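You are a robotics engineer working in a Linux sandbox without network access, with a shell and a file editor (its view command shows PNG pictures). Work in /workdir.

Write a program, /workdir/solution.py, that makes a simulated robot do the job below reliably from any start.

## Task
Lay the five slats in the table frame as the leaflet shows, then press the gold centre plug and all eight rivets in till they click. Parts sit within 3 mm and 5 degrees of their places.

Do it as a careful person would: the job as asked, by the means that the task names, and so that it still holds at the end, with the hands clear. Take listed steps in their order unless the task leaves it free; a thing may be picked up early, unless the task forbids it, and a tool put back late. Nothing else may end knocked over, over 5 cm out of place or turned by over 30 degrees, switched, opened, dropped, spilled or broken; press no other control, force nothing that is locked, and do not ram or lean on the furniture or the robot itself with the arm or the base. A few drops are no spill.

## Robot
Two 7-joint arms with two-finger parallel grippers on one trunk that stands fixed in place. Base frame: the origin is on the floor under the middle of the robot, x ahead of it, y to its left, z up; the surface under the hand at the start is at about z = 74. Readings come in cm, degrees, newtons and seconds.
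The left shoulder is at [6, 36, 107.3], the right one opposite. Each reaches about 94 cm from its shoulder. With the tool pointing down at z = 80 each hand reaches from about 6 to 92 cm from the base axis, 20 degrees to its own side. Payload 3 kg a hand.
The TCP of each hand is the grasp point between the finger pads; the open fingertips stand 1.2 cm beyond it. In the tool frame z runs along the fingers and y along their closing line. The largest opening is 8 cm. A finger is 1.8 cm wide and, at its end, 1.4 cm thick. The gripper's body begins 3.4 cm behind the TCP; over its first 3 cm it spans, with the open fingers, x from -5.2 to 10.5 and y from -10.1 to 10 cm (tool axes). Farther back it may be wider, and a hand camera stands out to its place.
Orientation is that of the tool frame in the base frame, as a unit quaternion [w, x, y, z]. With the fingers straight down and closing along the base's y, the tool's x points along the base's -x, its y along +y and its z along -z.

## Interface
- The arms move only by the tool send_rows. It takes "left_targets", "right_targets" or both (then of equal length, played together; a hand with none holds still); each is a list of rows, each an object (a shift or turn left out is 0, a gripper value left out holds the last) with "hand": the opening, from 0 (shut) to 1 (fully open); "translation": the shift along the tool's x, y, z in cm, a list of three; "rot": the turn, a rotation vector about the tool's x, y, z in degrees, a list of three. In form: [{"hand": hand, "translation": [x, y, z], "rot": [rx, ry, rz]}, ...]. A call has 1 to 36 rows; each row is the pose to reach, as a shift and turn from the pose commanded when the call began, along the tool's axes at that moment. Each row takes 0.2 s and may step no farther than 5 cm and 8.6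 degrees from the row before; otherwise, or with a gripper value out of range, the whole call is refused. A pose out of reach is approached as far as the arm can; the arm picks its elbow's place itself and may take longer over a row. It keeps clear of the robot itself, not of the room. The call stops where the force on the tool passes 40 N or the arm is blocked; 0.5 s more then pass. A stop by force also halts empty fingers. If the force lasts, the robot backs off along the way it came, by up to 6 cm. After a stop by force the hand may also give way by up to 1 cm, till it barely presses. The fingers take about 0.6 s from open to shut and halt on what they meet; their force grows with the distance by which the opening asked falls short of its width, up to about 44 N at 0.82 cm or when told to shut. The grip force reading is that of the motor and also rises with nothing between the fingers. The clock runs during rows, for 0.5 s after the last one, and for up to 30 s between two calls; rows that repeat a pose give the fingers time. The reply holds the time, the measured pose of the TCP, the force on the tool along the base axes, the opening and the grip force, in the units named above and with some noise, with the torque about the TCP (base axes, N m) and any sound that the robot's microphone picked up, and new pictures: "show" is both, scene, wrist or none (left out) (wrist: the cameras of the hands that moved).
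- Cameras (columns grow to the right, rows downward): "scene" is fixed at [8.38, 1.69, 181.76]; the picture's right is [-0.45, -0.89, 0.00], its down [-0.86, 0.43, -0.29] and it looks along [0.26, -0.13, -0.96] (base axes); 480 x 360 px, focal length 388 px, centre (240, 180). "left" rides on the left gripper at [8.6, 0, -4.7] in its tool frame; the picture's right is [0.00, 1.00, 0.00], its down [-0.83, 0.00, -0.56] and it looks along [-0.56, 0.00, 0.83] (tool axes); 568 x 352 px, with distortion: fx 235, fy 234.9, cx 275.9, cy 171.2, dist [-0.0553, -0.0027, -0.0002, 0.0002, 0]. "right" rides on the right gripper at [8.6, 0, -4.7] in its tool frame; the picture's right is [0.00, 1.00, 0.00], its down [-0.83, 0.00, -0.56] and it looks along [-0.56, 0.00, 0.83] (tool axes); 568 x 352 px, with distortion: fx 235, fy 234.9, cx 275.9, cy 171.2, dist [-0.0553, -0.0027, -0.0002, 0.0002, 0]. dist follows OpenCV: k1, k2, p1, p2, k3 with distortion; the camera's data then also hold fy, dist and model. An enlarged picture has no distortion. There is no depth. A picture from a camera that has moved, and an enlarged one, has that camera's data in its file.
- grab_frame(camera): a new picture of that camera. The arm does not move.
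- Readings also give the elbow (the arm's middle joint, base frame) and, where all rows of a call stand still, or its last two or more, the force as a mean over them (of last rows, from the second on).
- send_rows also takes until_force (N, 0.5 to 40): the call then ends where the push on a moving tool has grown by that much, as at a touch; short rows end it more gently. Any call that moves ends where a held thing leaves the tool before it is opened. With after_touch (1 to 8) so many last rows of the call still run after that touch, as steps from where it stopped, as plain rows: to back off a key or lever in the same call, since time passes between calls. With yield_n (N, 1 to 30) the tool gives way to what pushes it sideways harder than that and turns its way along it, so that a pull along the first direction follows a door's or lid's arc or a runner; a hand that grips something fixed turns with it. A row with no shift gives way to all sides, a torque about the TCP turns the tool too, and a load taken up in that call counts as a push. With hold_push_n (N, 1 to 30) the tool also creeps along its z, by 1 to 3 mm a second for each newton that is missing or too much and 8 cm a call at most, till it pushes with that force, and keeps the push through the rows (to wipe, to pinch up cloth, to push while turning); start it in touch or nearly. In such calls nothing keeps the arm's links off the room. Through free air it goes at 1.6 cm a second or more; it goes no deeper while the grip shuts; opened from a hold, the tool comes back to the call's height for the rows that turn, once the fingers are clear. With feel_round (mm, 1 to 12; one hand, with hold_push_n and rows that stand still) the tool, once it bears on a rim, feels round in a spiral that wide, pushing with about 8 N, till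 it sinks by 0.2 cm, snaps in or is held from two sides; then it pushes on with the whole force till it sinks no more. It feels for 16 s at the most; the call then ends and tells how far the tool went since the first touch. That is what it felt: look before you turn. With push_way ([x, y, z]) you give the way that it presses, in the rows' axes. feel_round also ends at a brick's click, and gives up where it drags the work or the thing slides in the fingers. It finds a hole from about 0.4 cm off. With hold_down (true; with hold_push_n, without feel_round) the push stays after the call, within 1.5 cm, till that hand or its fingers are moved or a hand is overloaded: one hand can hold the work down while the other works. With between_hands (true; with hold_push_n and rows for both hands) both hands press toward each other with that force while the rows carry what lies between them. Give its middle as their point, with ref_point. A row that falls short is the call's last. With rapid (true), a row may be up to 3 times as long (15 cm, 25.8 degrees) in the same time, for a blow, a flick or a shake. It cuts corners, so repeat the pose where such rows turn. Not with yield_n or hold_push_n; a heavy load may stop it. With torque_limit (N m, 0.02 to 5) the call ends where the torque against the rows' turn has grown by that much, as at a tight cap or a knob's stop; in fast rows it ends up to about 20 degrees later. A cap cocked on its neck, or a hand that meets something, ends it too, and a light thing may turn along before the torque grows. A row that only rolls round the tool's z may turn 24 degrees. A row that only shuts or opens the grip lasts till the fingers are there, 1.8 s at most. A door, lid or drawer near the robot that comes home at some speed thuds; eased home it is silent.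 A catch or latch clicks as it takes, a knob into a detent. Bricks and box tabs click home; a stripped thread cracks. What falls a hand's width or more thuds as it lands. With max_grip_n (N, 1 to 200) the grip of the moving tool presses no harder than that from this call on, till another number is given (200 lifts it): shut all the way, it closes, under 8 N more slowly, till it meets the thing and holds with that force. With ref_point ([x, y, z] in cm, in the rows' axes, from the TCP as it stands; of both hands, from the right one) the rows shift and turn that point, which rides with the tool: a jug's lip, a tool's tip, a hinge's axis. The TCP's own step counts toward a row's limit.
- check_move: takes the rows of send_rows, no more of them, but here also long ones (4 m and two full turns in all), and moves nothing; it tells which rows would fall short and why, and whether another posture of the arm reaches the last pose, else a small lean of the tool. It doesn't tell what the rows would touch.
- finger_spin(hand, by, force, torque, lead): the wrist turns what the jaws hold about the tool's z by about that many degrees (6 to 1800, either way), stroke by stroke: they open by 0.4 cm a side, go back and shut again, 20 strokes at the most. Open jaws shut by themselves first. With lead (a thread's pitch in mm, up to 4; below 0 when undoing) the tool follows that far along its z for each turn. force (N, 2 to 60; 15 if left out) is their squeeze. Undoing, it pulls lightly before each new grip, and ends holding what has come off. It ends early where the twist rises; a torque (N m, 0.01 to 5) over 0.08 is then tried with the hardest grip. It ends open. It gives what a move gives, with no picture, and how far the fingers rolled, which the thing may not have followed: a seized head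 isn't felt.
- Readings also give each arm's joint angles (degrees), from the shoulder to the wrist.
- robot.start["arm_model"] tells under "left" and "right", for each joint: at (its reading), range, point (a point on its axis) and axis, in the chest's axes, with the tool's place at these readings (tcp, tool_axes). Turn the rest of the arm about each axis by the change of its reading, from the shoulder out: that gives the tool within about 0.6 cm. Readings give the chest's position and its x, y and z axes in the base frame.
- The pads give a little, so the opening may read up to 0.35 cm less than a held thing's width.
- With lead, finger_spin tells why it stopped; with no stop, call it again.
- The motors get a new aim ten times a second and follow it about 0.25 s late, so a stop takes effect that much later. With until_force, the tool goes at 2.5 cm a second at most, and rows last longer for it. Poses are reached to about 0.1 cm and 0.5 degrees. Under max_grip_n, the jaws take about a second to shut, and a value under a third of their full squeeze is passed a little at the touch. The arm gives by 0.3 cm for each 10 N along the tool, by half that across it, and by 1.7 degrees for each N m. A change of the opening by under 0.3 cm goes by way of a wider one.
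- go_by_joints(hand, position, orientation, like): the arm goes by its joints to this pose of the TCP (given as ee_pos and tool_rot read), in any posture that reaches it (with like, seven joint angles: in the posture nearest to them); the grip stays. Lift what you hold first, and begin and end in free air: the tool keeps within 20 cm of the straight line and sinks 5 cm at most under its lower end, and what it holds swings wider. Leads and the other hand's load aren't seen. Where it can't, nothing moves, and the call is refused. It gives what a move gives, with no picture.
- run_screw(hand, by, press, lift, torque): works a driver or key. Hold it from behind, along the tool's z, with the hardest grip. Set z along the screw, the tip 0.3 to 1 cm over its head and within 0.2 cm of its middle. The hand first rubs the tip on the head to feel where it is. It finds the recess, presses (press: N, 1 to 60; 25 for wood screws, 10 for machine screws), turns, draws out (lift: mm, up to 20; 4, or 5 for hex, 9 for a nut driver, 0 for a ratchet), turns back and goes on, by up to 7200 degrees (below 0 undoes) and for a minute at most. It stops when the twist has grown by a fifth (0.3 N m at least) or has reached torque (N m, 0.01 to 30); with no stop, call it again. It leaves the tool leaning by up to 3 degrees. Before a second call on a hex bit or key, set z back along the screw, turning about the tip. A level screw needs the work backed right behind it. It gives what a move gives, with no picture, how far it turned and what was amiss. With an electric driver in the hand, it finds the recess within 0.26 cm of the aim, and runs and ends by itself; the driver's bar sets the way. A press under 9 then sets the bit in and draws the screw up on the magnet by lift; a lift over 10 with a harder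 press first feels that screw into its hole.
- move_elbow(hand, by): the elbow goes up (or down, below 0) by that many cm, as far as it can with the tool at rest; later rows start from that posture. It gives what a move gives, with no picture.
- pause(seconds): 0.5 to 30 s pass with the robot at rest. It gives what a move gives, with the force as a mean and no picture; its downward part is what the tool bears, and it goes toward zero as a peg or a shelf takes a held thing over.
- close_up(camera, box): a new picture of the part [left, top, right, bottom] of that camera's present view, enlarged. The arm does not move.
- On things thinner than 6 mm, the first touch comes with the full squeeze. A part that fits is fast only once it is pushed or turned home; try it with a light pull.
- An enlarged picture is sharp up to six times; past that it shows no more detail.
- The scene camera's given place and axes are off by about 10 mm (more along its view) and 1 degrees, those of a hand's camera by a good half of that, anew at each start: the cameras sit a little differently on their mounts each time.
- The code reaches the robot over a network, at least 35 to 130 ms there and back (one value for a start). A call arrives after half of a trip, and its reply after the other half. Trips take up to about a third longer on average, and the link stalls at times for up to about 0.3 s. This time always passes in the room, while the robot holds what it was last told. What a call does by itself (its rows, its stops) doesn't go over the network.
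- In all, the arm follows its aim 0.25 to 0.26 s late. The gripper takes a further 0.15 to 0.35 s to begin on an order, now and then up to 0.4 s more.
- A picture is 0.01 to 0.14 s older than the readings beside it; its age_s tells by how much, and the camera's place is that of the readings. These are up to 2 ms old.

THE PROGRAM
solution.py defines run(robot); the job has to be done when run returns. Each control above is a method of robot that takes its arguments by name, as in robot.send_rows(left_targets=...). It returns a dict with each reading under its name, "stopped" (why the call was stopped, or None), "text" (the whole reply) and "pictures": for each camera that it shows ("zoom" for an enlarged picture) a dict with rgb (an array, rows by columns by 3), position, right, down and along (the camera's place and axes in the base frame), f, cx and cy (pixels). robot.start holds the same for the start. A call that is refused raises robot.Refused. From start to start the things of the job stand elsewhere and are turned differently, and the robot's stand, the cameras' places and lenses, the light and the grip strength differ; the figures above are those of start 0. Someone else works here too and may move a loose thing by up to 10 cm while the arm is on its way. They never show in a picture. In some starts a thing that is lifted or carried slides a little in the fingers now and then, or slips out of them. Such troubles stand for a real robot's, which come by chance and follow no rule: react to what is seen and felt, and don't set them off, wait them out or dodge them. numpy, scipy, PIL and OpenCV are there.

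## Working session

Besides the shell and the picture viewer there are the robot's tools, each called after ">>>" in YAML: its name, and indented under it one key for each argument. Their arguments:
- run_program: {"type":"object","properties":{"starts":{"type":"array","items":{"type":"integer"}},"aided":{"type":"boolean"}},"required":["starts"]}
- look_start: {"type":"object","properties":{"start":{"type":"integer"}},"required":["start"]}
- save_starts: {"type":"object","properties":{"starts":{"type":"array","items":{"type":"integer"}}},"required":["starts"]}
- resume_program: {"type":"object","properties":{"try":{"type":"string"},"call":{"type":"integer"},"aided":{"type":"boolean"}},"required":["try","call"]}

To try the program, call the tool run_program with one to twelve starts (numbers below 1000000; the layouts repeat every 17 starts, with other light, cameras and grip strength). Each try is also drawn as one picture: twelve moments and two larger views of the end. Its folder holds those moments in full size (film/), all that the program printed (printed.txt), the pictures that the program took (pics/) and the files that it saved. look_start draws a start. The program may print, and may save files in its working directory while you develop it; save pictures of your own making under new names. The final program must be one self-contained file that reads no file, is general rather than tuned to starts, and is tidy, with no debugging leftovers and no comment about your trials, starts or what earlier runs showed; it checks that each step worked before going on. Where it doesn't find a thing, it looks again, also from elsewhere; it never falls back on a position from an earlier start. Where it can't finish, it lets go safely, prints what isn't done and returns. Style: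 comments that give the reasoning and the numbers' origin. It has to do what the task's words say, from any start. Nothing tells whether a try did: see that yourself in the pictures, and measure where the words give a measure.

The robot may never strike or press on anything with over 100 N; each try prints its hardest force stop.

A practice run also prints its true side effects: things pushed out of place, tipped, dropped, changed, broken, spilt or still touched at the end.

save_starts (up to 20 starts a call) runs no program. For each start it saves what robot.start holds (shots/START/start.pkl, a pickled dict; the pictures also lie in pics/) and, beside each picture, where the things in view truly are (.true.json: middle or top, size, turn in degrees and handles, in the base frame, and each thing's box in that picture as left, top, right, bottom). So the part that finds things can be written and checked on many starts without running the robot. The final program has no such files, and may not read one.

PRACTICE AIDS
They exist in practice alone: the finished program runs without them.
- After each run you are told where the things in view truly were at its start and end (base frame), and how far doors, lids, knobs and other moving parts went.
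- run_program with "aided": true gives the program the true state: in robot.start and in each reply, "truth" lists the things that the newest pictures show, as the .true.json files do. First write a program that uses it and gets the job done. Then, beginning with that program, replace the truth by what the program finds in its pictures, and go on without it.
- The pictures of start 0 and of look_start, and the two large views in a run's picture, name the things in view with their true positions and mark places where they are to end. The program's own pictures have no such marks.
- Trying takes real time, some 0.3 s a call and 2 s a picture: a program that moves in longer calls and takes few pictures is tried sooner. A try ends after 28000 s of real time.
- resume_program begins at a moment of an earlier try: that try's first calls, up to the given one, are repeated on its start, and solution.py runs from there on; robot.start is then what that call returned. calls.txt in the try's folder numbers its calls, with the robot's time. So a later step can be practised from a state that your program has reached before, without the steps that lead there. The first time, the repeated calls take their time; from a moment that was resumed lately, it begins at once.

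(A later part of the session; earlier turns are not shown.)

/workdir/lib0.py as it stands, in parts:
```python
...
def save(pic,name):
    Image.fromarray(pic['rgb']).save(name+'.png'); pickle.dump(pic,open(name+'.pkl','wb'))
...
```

```bash
cd /workdir; cat > geo2.py <<'EOF'
import pickle, numpy as np, cv2
from scipy.spatial.transform import Rotation as Rot
from PIL import Image
np.set_printoptions(precision=3,suppress=True,linewidth=160)
D='runs/003_start15/'
x=np.load('my/x003.npy')
def load(n):
    p=pickle.load(open(D+n+'.pkl','rb'))
    A=np.c_[p['right'],p['down'],p['along']]
    p['pos']=p['position']+A@x[:3]+[0.1,0.085,-0.03]; p['A']=A@Rot.from_rotvec(x[3:6]).as_matrix(); return p
def proj(p,P):
    d=(P-p['pos'])@p['A']; return np.stack([p['cx']+p['f']*d[...,0]/d[...,2], p['cy']+p['f']*d[...,1]/d[...,2]],-1)
def ortho(p,c,z,wx,wy,s,grid=1):
    X,Y=np.meshgrid(np.arange(-wx*s,wx*s+1)/s,np.arange(-wy*s,wy*s+1)/s)
    u=proj(p,np.stack([X+c[0],Y+c[1],X*0+z],-1)).astype(np.float32)
    im=cv2.remap(p['rgb'],u[...,0],u[...,1],cv2.INTER_CUBIC)
    g=(np.abs(X/grid-np.round(X/grid))<1e-6)&(np.abs(Y/grid-np.round(Y/grid))<.1)|(np.abs(X/grid-np.round(X/grid))<.1)&(np.abs(Y/grid-np.round(Y/grid))<1e-6)
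    im[g]=(0,255,255); return im
if __name__=='__main__':
    from scipy import ndimage as ndi
    def edges(p,a,b,thr=4):
        a,b=np.array(a,float),np.array(b,float); L=np.linalg.norm(b-a); t=np.arange(0,L,0.01)
        P=a+(b-a)*t[:,None]/L; u=proj(p,P); v=np.stack([ndi.map_coordinates(p['rgb'][...,c].astype(float),[u[:,1],u[:,0]],order=3) for c in range(3)],1)
        d=np.linalg.norm(ndi.gaussian_filter1d(v,2,axis=0,order=1),axis=1)*10
        return [(np.round(P[i,:2]-[46,0],2).tolist(),int(d[i])) for i in range(1,len(d)-1) if d[i]>thr and d[i]>=d[i-1] and d[i]>d[i+1]]
    p=load('sl0')
    print('long y',edges(p,[50,14,76.5],[50,28,76.5],30))
    for y in (15.4,16.2,17.2,18.2,19): print('long x',edges(p,[30.5,y,76.5],[61.5,y,76.5],30))
    p=load('sl1')
    for y in (22.4,23.2,24.2,25.2,26): print('mid x',edges(p,[30.5,y,76.5],[61.5,y,76.5],30))
    p=load('sl2')
    for y in (29.4,30.2,31.2,32.2,33): print('short x',edges(p,[30.5,y,76.5],[61.5,y,76.5],30))
    print('short y',edges(p,[51.2,28,76.5],[51.2,34,76.5],30))
    print('holder y',edges(p,[46,33.5,77.4],[46,42,77.4],20))
    print('holder x',edges(p,[34,37.6,77.4],[58,37.6,77.4],20))
    print('board',edges(p,[26,35,75.1],[66,35,75.1],20), edges(p,[60,35,75.1],[60,42,75.1],20))
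    p=load('fr5')
    print('rail y',edges(p,[40.3,-8,78.47],[40.3,13,78.47],12))
    print('rail x',edges(p,[38,1.5,78.47],[54,1.5,78.47],12))
    print('ring',edges(p,[46,-6,79.1],[46,13,79.1],8))
    Image.fromarray(np.vstack([ortho(load('fr5'),(46,3),78.47,8,10,50)])).save('my/a.png')
EOF
python3 geo2.py
```

```text
long y [([4.0, 15.22], 81), ([4.0, 19.16], 95), ([4.0, 21.94], 59), ([4.0, 22.19], 151), ([4.0, 26.19], 68), ([4.0, 27.52], 452)]
long x [([13.96, 15.4], 42)]
long x [([-14.01, 16.2], 31), ([14.04, 16.2], 41)]
long x [([-14.03, 17.2], 40), ([-0.8, 17.2], 100), ([0.83, 17.2], 115), ([14.1, 17.2], 52)]
long x [([-14.0, 18.2], 39), ([14.05, 18.2], 48)]
long x [([-13.94, 19.0], 34), ([13.98, 19.0], 46)]
mid x [([-13.56, 22.4], 35), ([13.59, 22.4], 39)]
mid x [([-13.31, 23.2], 32), ([13.35, 23.2], 54)]
mid x [([-5.54, 24.2], 110), ([-5.29, 24.2], 34), ([-4.79, 24.2], 79), ([4.83, 24.2], 97), ([5.34, 24.2], 31), ([5.59, 24.2], 134), ([12.96, 24.2], 38)]
mid x []
mid x []
short x [([-10.64, 29.4], 32), ([10.72, 29.4], 47)]
short x [([-9.85, 30.2], 43), ([9.9, 30.2], 35)]
short x [([-8.76, 31.2], 45), ([-5.55, 31.2], 121), ([-4.77, 31.2], 109), ([4.82, 31.2], 102), ([5.36, 31.2], 34), ([5.61, 31.2], 137), ([8.78, 31.2], 44)]
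short x [([-7.3, 32.2], 41), ([7.37, 32.2], 44)]
short x [([-5.88, 33.0], 31), ([5.85, 33.0], 50)]
short y [([5.2, 29.24], 44), ([5.2, 30.81], 126), ([5.2, 31.6], 117), ([5.2, 33.18], 117)]
holder y [([0.0, 35.62], 20), ([0.0, 36.01], 118), ([0.0, 39.0], 57), ([0.0, 41.18], 524)]
holder x [([-8.96, 37.6], 77), ([-7.82, 37.6], 152), ([-7.11, 37.6], 123), ([-2.83, 37.6], 147), ([-2.11, 37.6], 113), ([2.17, 37.6], 153), ([2.89, 37.6], 165), ([7.18, 37.6], 170), ([7.89, 37.6], 181), ([9.02, 37.6], 86)]
board [([-18.35, 35.0], 530), ([-16.83, 35.0], 56), ([-16.64, 35.0], 46), ([-15.8, 35.0], 68), ([-14.88, 35.0], 34), ([16.73, 35.0], 67), ([16.88, 35.0], 56), ([18.46, 35.0], 605)] [([14.0, 39.69], 52), ([14.0, 39.92], 59)]
rail y [([-5.7, -6.49], 31), ([-5.7, -5.53], 100), ([-5.7, -5.21], 42), ([-5.7, -5.09], 103), ([-5.7, -4.87], 18), ([-5.7, -4.5], 12), ([-5.7, -1.0], 90), ([-5.7, -0.87], 110), ([-5.7, 0.12], 114), ([-5.7, 0.3], 12), ([-5.7, 0.43], 87), ([-5.7, 0.63], 16), ([-5.7, 4.56], 63), ([-5.7, 4.77], 89), ([-5.7, 5.77], 94), ([-5.7, 5.96], 54), ([-5.7, 6.19], 12), ([-5.7, 9.88], 60), ([-5.7, 10.0], 14), ([-5.7, 10.46], 46), ([-5.7, 11.14], 63)]
rail x [([-6.32, 1.5], 37), ([-6.22, 1.5], 18), ([-4.13, 1.5], 113), ([-3.8, 1.5], 30), ([-3.71, 1.5], 14), ([-3.55, 1.5], 53), ([3.09, 1.5], 18), ([3.33, 1.5], 13), ([3.47, 1.5], 30), ([3.84, 1.5], 17), ([4.13, 1.5], 20), ([6.3, 1.5], 25), ([6.98, 1.5], 12)]
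ring [([0.0, -4.27], 21), ([0.0, -3.61], 28), ([0.0, -3.47], 204), ([0.0, -3.36], 9), ([0.0, -3.3], 12), ([0.0, -3.18], 80), ([0.0, -2.96], 32), ([0.0, -2.76], 11), ([0.0, -2.14], 8), ([0.0, -2.05], 22), ([0.0, -1.95], 78), ([0.0, -1.38], 12), ([0.0, -1.21], 183), ([0.0, -1.09], 10), ([0.0, -1.02], 15), ([0.0, -0.95], 15), ([0.0, -0.84], 15), ([0.0, -0.39], 11), ([0.0, -0.23], 14), ([0.0, -0.13], 21), ([0.0, 0.01], 13), ([0.0, 0.14], 19), ([0.0, 0.32], 14), ([0.0, 0.44], 10), ([0.0, 0.56], 12), ([0.0, 0.91], 8), ([0.0, 9.15], 10), ([0.0, 9.45], 15), ([0.0, 9.56], 10), ([0.0, 9.67], 9), ([0.0, 9.75], 12), ([0.0, 9.98], 12), ([0.0, 10.05], 11), ([0.0, 10.22], 9), ([0.0, 10.45], 68), ([0.0, 11.33], 104), ([0.0, 11.45], 9), ([0.0, 11.87], 53), ([0.0, 11.96], 45), ([0.0, 12.57], 9), ([0.0, 12.82], 12), ([0.0, 12.92], 19)]
```

View /workdir/my/a.png

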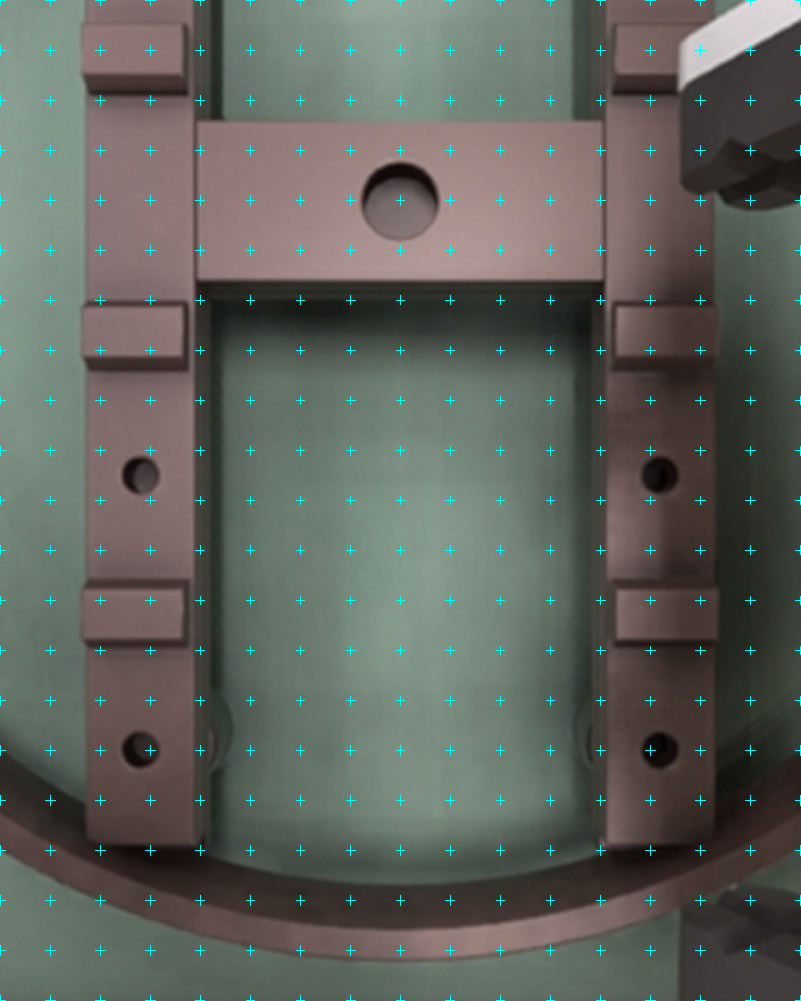

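```bash
cd /workdir; cat > geo3.py <<'EOF'
import pickle, numpy as np, cv2, json
from PIL import Image
out=[]
for i in range(17):
    s=pickle.load(open(f'shots/{i}/start.pkl','rb')); p=s['pictures']['scene']
    T=json.load(open(f'shots/{i}/pics/000_scene.true.json'))['things']
    c=[t for t in T if 'frame' in t['name']][0]['centre']
    S=2.6
    Y,X=np.meshgrid(c[1]+85-np.arange(int(170*S))/S,c[0]+70-np.arange(int(105*S))/S)
    d=np.stack([X,Y,X*0+74],-1)-p['position']; z=d@p['along']
    im=cv2.remap(p['rgb'],(p['cx']+p['f']*(d@p['right'])/z).astype('f'),(p['cy']+p['f']*(d@p['down'])/z).astype('f'),cv2.INTER_LINEAR)
    for gx in range(-30,70,10):
        for gy in range(-80,90,10): cv2.circle(im,(int((85-gy)*S),int((70-gx)*S)),1,(255,0,0) if gx and gy else (255,255,0),-1)
    cv2.putText(im,f'{i} {c[:2]}',(5,15),0,0.5,(0,255,255),1)
    out.append(im)
out+= [out[0]*0]*3
Image.fromarray(np.vstack([np.hstack(out[r*4:r*4+4]) for r in range(5)])).save('my/a.png')
EOF
python3 geo3.py
```

```text
(no output)
```

View /workdir/my/a.png

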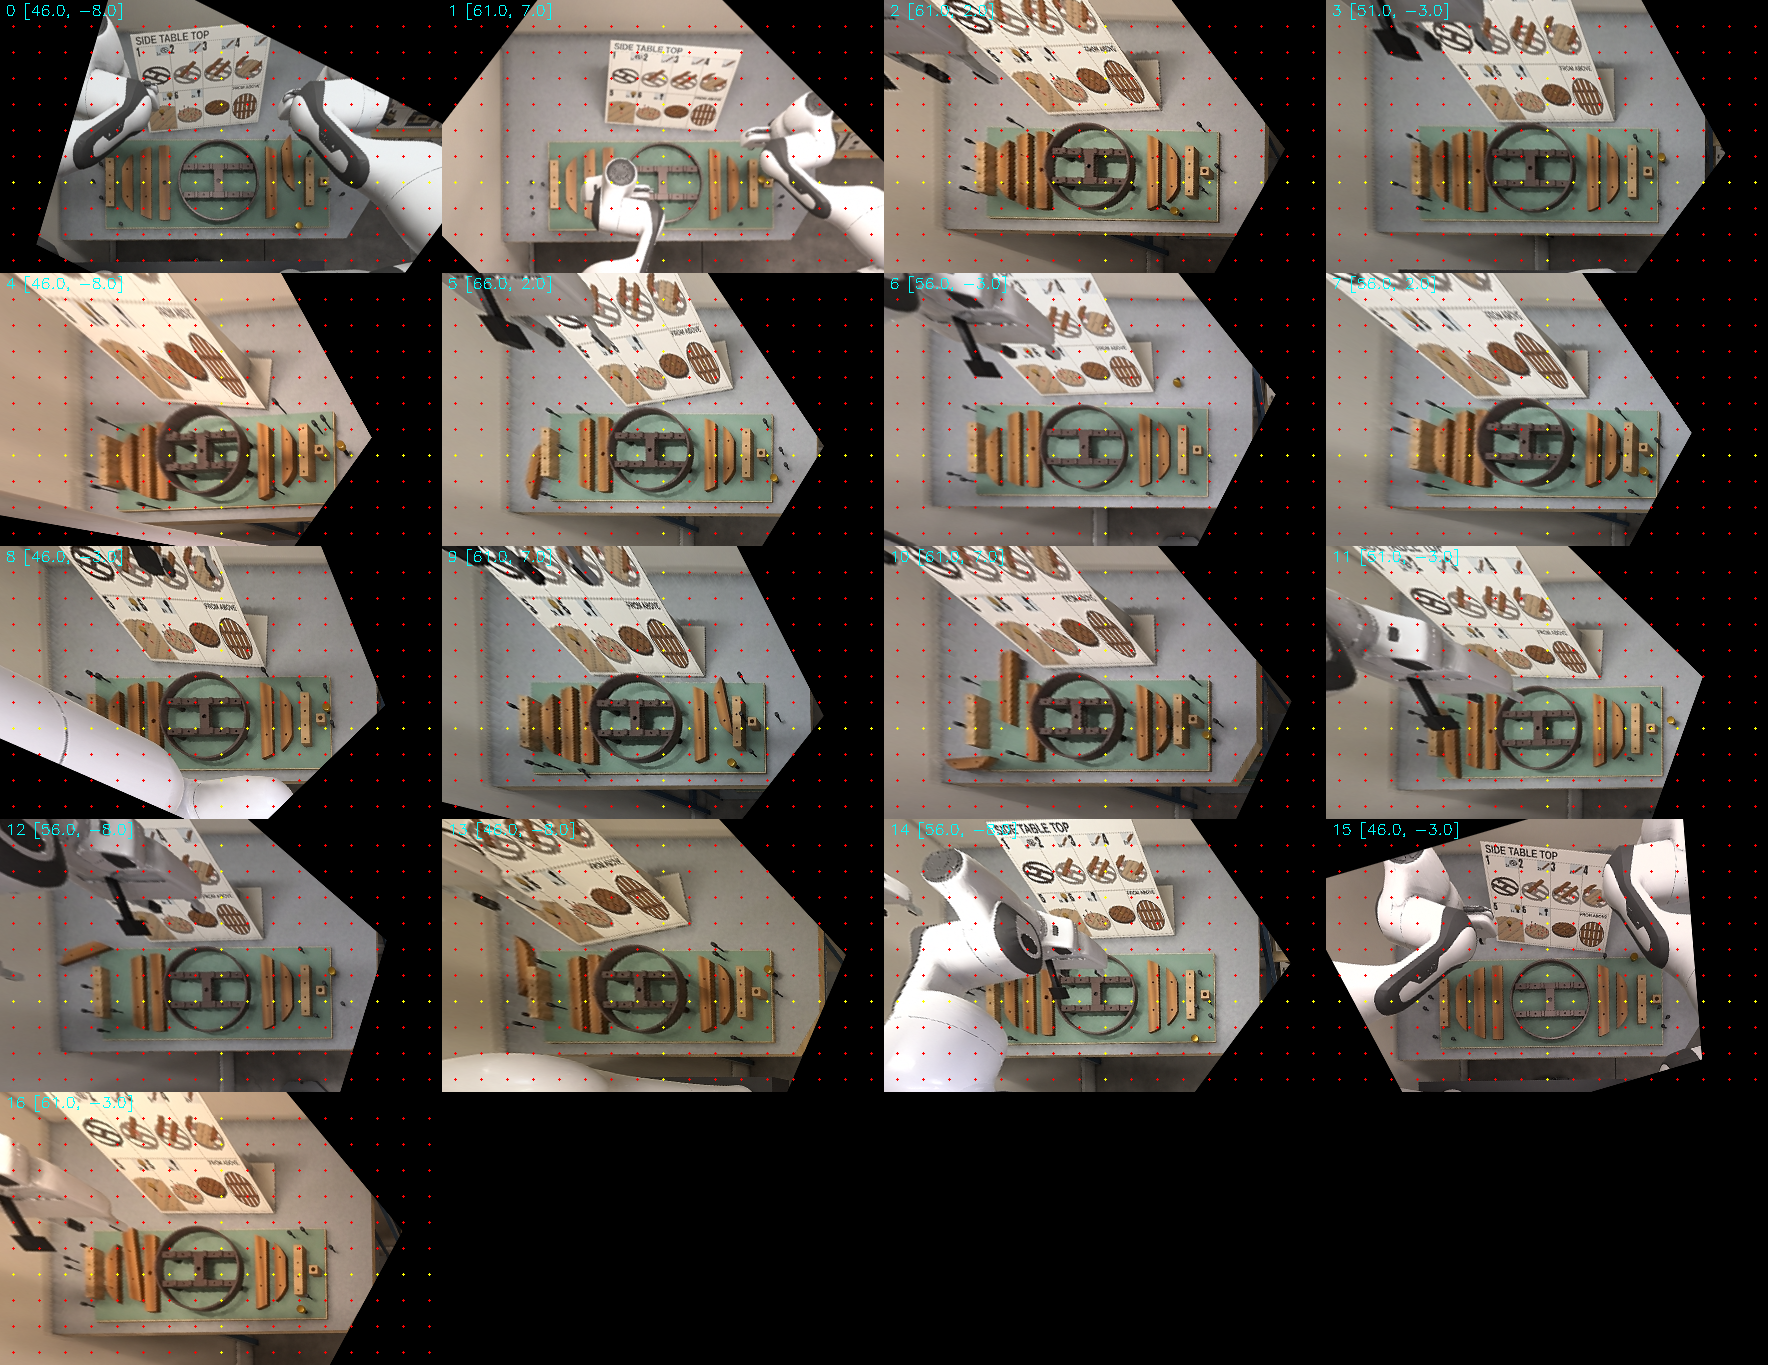

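```bash
cd /workdir; cat > lib0.py <<'EOF'
import numpy as np, math, pickle
from scipy.spatial.transform import Rotation as Rot
from PIL import Image
np.set_printoptions(precision=2,suppress=True,linewidth=200)
def q2R(q): return Rot.from_quat([q[1],q[2],q[3],q[0]]).as_matrix()
DOWN=np.diag([-1.,1,-1])
def Rz(a): return Rot.from_euler('z',a,degrees=True).as_matrix()
def Ry(a): return Rot.from_euler('y',a,degrees=True).as_matrix()
def Rx(a): return Rot.from_euler('x',a,degrees=True).as_matrix()
class Arm:
    def __init__(s,robot,side):
        s.r=robot;s.side=side;s.last=robot.start
    def meas(s): return np.array(s.last[s.side+'_ee_pos'],float),q2R(s.last[s.side+'_tool_rot'])
    @property
    def p(s): return s.meas()[0]
    @property
    def R(s): return s.meas()[1]
    def log(s,tag=''):
        r=s.last;g=lambda k:r[s.side+'_'+k]
        ex={k:v for k,v in r.items() if not k.startswith(('left_','right_','chest')) and k not in('t','text','pictures','truth','stopped') and 'joints allow' not in k}
        extra=[l for l in r['text'].split('\n') if not l.startswith(('left','right','chest','t:'))]
        print(f"{r['t']:6.1f} {s.side[0]} {tag:10s}",g('ee_pos'),'F',g('wrist_force'),'M',g('moment'),'gap',g('finger_gap'),g('grip_force'),'el',g('elbow'),'q',g('joint angles'),extra or '')
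    def rows(s,rows,tag='',**kw):
        s.last=s.r.send_rows(**{s.side+'_targets':rows},**kw); s.log(tag); return s.last
    def go(s,p=None,R=None,hand=None,step=4.0,astep=8,hold=0,tag='',**kw):
        p0,R0=s.meas()
        d=np.zeros(3) if p is None else R0.T@(np.array(p,float)-p0); rv=np.zeros(3) if R is None else Rot.from_matrix(R0.T@R).as_rotvec(degrees=True)
        n=max(1,int(math.ceil(max(np.linalg.norm(d)/step,np.linalg.norm(rv)/astep))))
        assert n+hold<=36
        rows=[{'translation':list(d*min(1,(i+1)/n)),'rot':list(rv*min(1,(i+1)/n))} for i in range(n+hold)]
        if hand is not None:
            for r in rows:r['hand']=hand
        return s.rows(rows,tag,**kw)
    def by(s,d,**kw): return s.go(s.p+np.array(d,float),None,**kw)
    def fine(s,p,R,**kw):
        s.go(p,R,hold=1,**kw); s.go(p,R,hold=1,tag='fine')
def save(pic,name):
    Image.fromarray(pic['rgb']).save(name+'.png'); pickle.dump(pic,open(name+'.pkl','wb'))
CAMP=np.array([8.6,0,-4.7]); CAMA=np.array([-0.5616,0,0.8274])
def look_pose(target,dist,R):
    return np.array(target,float)-R@(CAMP+CAMA*dist)
def zoom(arm,name,k=2.0,c=(275.9,171.2),cam=None):
    w,h=284/k,176/k
    r=arm.r.close_up(camera=cam or arm.side,box=[max(0,c[0]-w),max(0,c[1]-h),min(568,c[0]+w),min(352,c[1]+h)]); z=r['pictures']['zoom']
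    z['tcp'],z['R']=arm.meas(); z['truth']=r.get('truth'); save(z,name); return z
def tr(z,key):
    for t in z['truth'] or []:
        if key in t['name']: print('    T',t['name'],t['centre'],t['yaw'],t['tilt'])
EOF
cat lib0.py > solution.py; cat >> solution.py <<'EOF'
def run(robot):
    L=Arm(robot,'left');R=Arm(robot,'right')
    F=np.array([46,-3.])
    n=0
    for A,y0,dy in [(L,17.2,0),(L,24.2,5.5),(R,-23.2,-5.5),(L,31.2,11),(R,-30.2,-11)]:
        if A is R: L.go([46,25,95],DOWN)
        else: R.go([46,-30,95],DOWN)
        A.fine([46,y0,82],DOWN,hand=0.65)
        A.go([46,y0,76.8],DOWN,hold=1,until_force=8,tag='down')
        A.go(hand=0,hold=4,tag='shut')
        A.by([0,0,8],tag='lift'); zoom(A,'hold%d'%n,1.5,(276,235))
        A.fine([46,F[1]+dy,82.5],DOWN)
        A.by([0,0,-2.8],step=0.3,until_force=5,tag='lay')
        A.go(hold=2,tag='rest')
        A.go(hand=4.15/8,hold=4,tag='open')
        A.by([0,0,2],step=0.5,tag='up')
        A.by([0,0,8],tag='up',hand=1)
        z=zoom(A,'laid%d'%n,1.5); tr(z,'slat'); tr(z,'frame'); n+=1
    L.go([46,25,95],DOWN)
    for A,p,h,d in [(R,[61.7,-34.7,75.1],(0,0),2.8),(R,[42.8,-43.9,75.1],(5.2,-5.5),1.4),(R,[62.4,-23.8,75.1],(5.2,-11),1.4)]:
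        p=np.array(p)
        A.go(p+[0,0,14],DOWN,hand=(d+1.5)/8)
        A.fine(p+[0,0,5.5],DOWN)
        A.go(p+[0,0,2.1+1.2],DOWN,hold=1,until_force=5,tag='down')
        zoom(A,'pre%d'%n,3,(276,280))
        A.go(hand=0,hold=5,tag='shut')
        A.by([0,0,9],tag='lift'); z=zoom(A,'hold%d'%n,3,(276,280)); tr(z,'plug');tr(z,'rivet')
        A.go([F[0]+h[0],F[1]+h[1],88],DOWN)
        A.fine([F[0]+h[0],F[1]+h[1],79.9+3.3+0.4],DOWN)
        z=zoom(A,'over%d'%n,3,(276,260)); tr(z,'plug');tr(z,'rivet')
        for k in range(16):
            r=A.by([0,0,-0.5 if k<3 else -0.15],hold=2,tag='in')
            if r['right_wrist_force'][2]>32 or r['stopped']: break
        z=zoom(A,'in%d'%n,3,(276,260)); tr(z,'plug');tr(z,'rivet')
        A.go(hand=(d+1)/8,hold=4,tag='open')
        A.by([0,0,6],tag='up')
        z=zoom(A,'done%d'%n,3,(276,200)); tr(z,'plug');tr(z,'rivet');tr(z,'slat'); tr(z,'frame'); n+=1
EOF
```

```text
(no output)
```

>>> run_program:
  starts: [15]
  aided: true

```text
start 15: the program ran to its end; ended at 221 s after 172 calls; force stops 0; side effects: none; picture: runs/004_start15/film.png
truly, at the start (base frame, cm): long teak slat middle [46.0, 17.2, 75.8], turned -90.0 degrees; middling teak slat middle [46.0, 24.2, 75.8], turned 90.0 degrees; middling teak slat middle [46.0, -23.2, 75.8], turned -90.0 degrees; short teak slat middle [46.0, 31.2, 75.8], turned 90.0 degrees; short teak slat middle [46.0, -30.2, 75.8], turned -90.0 degrees; black push rivet middle [48.6, 43.0, 75.5], turned -159.0 degrees; black push rivet middle [32.2, 34.0, 76.6], turned -83.0 degrees; black push rivet middle [33.3, 41.5, 75.5], turned 142.0 degrees; black push rivet middle [44.2, 45.1, 75.5], turned -27.0 degrees; black push rivet middle [39.4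, -47.4, 75.5], turned 93.0 degrees; black push rivet middle [42.8, -43.9, 76.6], turned 67.0 degrees; black push rivet middle [36.0, -46.4, 75.2], turned 7.0 degrees; black push rivet middle [62.4, -23.8, 76.6], turned -73.0 degrees; gold centre plug middle [61.7, -34.7, 76.6], turned 86.0 degrees; side table frame middle [46.0, -3.0, 77.1], turned -90.0 degrees; table job board middle [46.0, -3.0, 75.7], turned -90.0 degrees
truly, at the end (base frame, cm): long teak slat middle [46.0, -3.0, 79.2], turned -90.0 degrees; middling teak slat middle [46.0, 2.4, 79.2], turned 90.0 degrees; middling teak slat middle [46.0, -8.5, 79.2], turned -90.0 degrees; short teak slat middle [46.0, 8.0, 79.2], turned 90.0 degrees; short teak slat middle [46.0, -14.0, 79.2], turned -90.0 degrees; black push rivet middle [48.6, 43.0, 75.5], turned -159.0 degrees; black push rivet middle [32.2, 34.0, 76.6], turned -83.0 degrees; black push rivet middle [33.3, 41.5, 75.5], turned 142.0 degrees; black push rivet middle [44.2, 45.1, 75.5], turned -27.0 degrees; black push rivet middle [51.2, -8.5, 79.4], turned 66.0 degrees; black push rivet middle [51.2, -14.1, 79.4], turned -60.0 degrees; gold centre plug middle [46.0, -3.0, 79.4], turned 86.0 degrees; side table frame middle [46.0, -3.0, 77.1], turned -90.0 degrees; table job board middle [46.0, -3.0, 75.7], turned -90.0 degrees; table leaflet middle [77.2, -4.5, 87.3], turned -97.0 degrees
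] M [-0.11, 0.02, 0.0] gap 1.26 23.9 el [23.36, -28.3, 133.8] q [22.1, 20.9, 3.4, 136.0, -2.3, 23.3, 27.3] 
 212.9 r in         [51.33, -14.01, 81.14] F [-1.8, -1.5, 7.8] M [-0.08, -0.03, -0.03] gap 1.26 23.3 el [23.36, -28.3, 133.8] q [22.1, 20.9, 3.4, 136.0, -2.4, 23.2, 27.4] 
 214.1 r in         [51.32, -14.01, 81.14] F [-1.2, -0.1, 12.2] M [-0.16, 0.07, -0.01] gap 1.26 22.6 el [23.36, -28.3, 133.8] q [22.4, 20.9, 3.1, 136.1, -2.7, 23.0, 27.8] 
 215.3 r in         [51.32, -14.01, 81.14] F [-1.4, -1.1, 14.6] M [-0.12, 0.1, 0.0] gap 1.26 23.4 el [23.36, -28.3, 133.8] q [22.4, 20.9, 3.1, 136.1, -2.7, 23.0, 27.8] 
 216.5 r in         [51.33, -14.0, 81.14] F [-3.6, -1.2, 18.0] M [-0.13, 0.11, 0.0] gap 1.26 22.9 el [23.58, -28.33, 133.98] q [22.4, 20.9, 3.1, 136.1, -2.7, 23.0, 27.8] 
 217.7 r in         [51.33, -14.0, 81.13] F [-5.4, -3.7, 22.9] M [-0.18, 0.19, 0.04] gap 1.26 23.1 el [23.58, -28.33, 133.98] q [22.4, 20.9, 3.1, 136.1, -2.7, 23.0, 27.8] 
    T gold centre plug [46.0, -3.0, 79.4] 86.0 0
    T black push rivet [48.6, 43.0, 75.5] -159.0 0
    T black push rivet [32.2, 34.0, 76.6] -83.0 0
    T black push rivet [33.3, 41.5, 75.5] 142.0 0
    T black push rivet [44.2, 45.1, 75.5] -27.0 0
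    T black push rivet [39.4, -47.4, 75.5] 93.0 0
    T black push rivet [51.2, -8.5, 79.4] 66.0 0
    T black push rivet [36.0, -46.4, 75.2] 7.0 47
    T black push rivet [51.3, -14.0, 79.4] -74.0 1
 220.3 r open       [51.32, -14.01, 81.15] F [-0.3, 0.0, -0.6] M [-0.01, 0.02, 0.0] gap 2.36 0.0 el [23.25, -28.31, 133.87] q [22.2, 20.8, 3.3, 136.1, -2.5, 23.1, 27.6] 
 221.2 r up         [51.3, -14.08, 86.18] F [0.6, 0.1, -0.6] M [-0.03, 0.05, 0.02] gap 2.36 0.0 el [20.02, -29.92, 135.99] q [21.7, 13.3, 3.9, 137.0, -1.5, 29.7, 26.8] 
    T gold centre plug [46.0, -3.0, 79.4] 86.0 0
    T black push rivet [48.6, 43.0, 75.5] -159.0 0
    T black push rivet [32.2, 34.0, 76.6] -83.0 0
    T black push rivet [33.3, 41.5, 75.5] 142.0 0
    T black push rivet [44.2, 45.1, 75.5] -27.0 0
    T black push rivet [39.4, -47.4, 75.5] 93.0 0
    T black push rivet [51.2, -8.5, 79.4] 66.0 0
    T black push rivet [36.0, -46.4, 75.2] 7.0 47
    T black push rivet [51.2, -14.1, 79.4] -60.0 0
    T long teak slat [46.0, -3.0, 79.2] -90.0 0
    T middling teak slat [46.0, 2.4, 79.2] 90.0 0
    T middling teak slat [46.0, -8.5, 79.2] -90.0 0
    T short teak slat [46.0, 8.0, 79.2] 90.0 0
    T short teak slat [46.0, -14.0, 79.2] -90.0 0
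    T side table frame [46.0, -3.0, 77.1] -90.0 0
```

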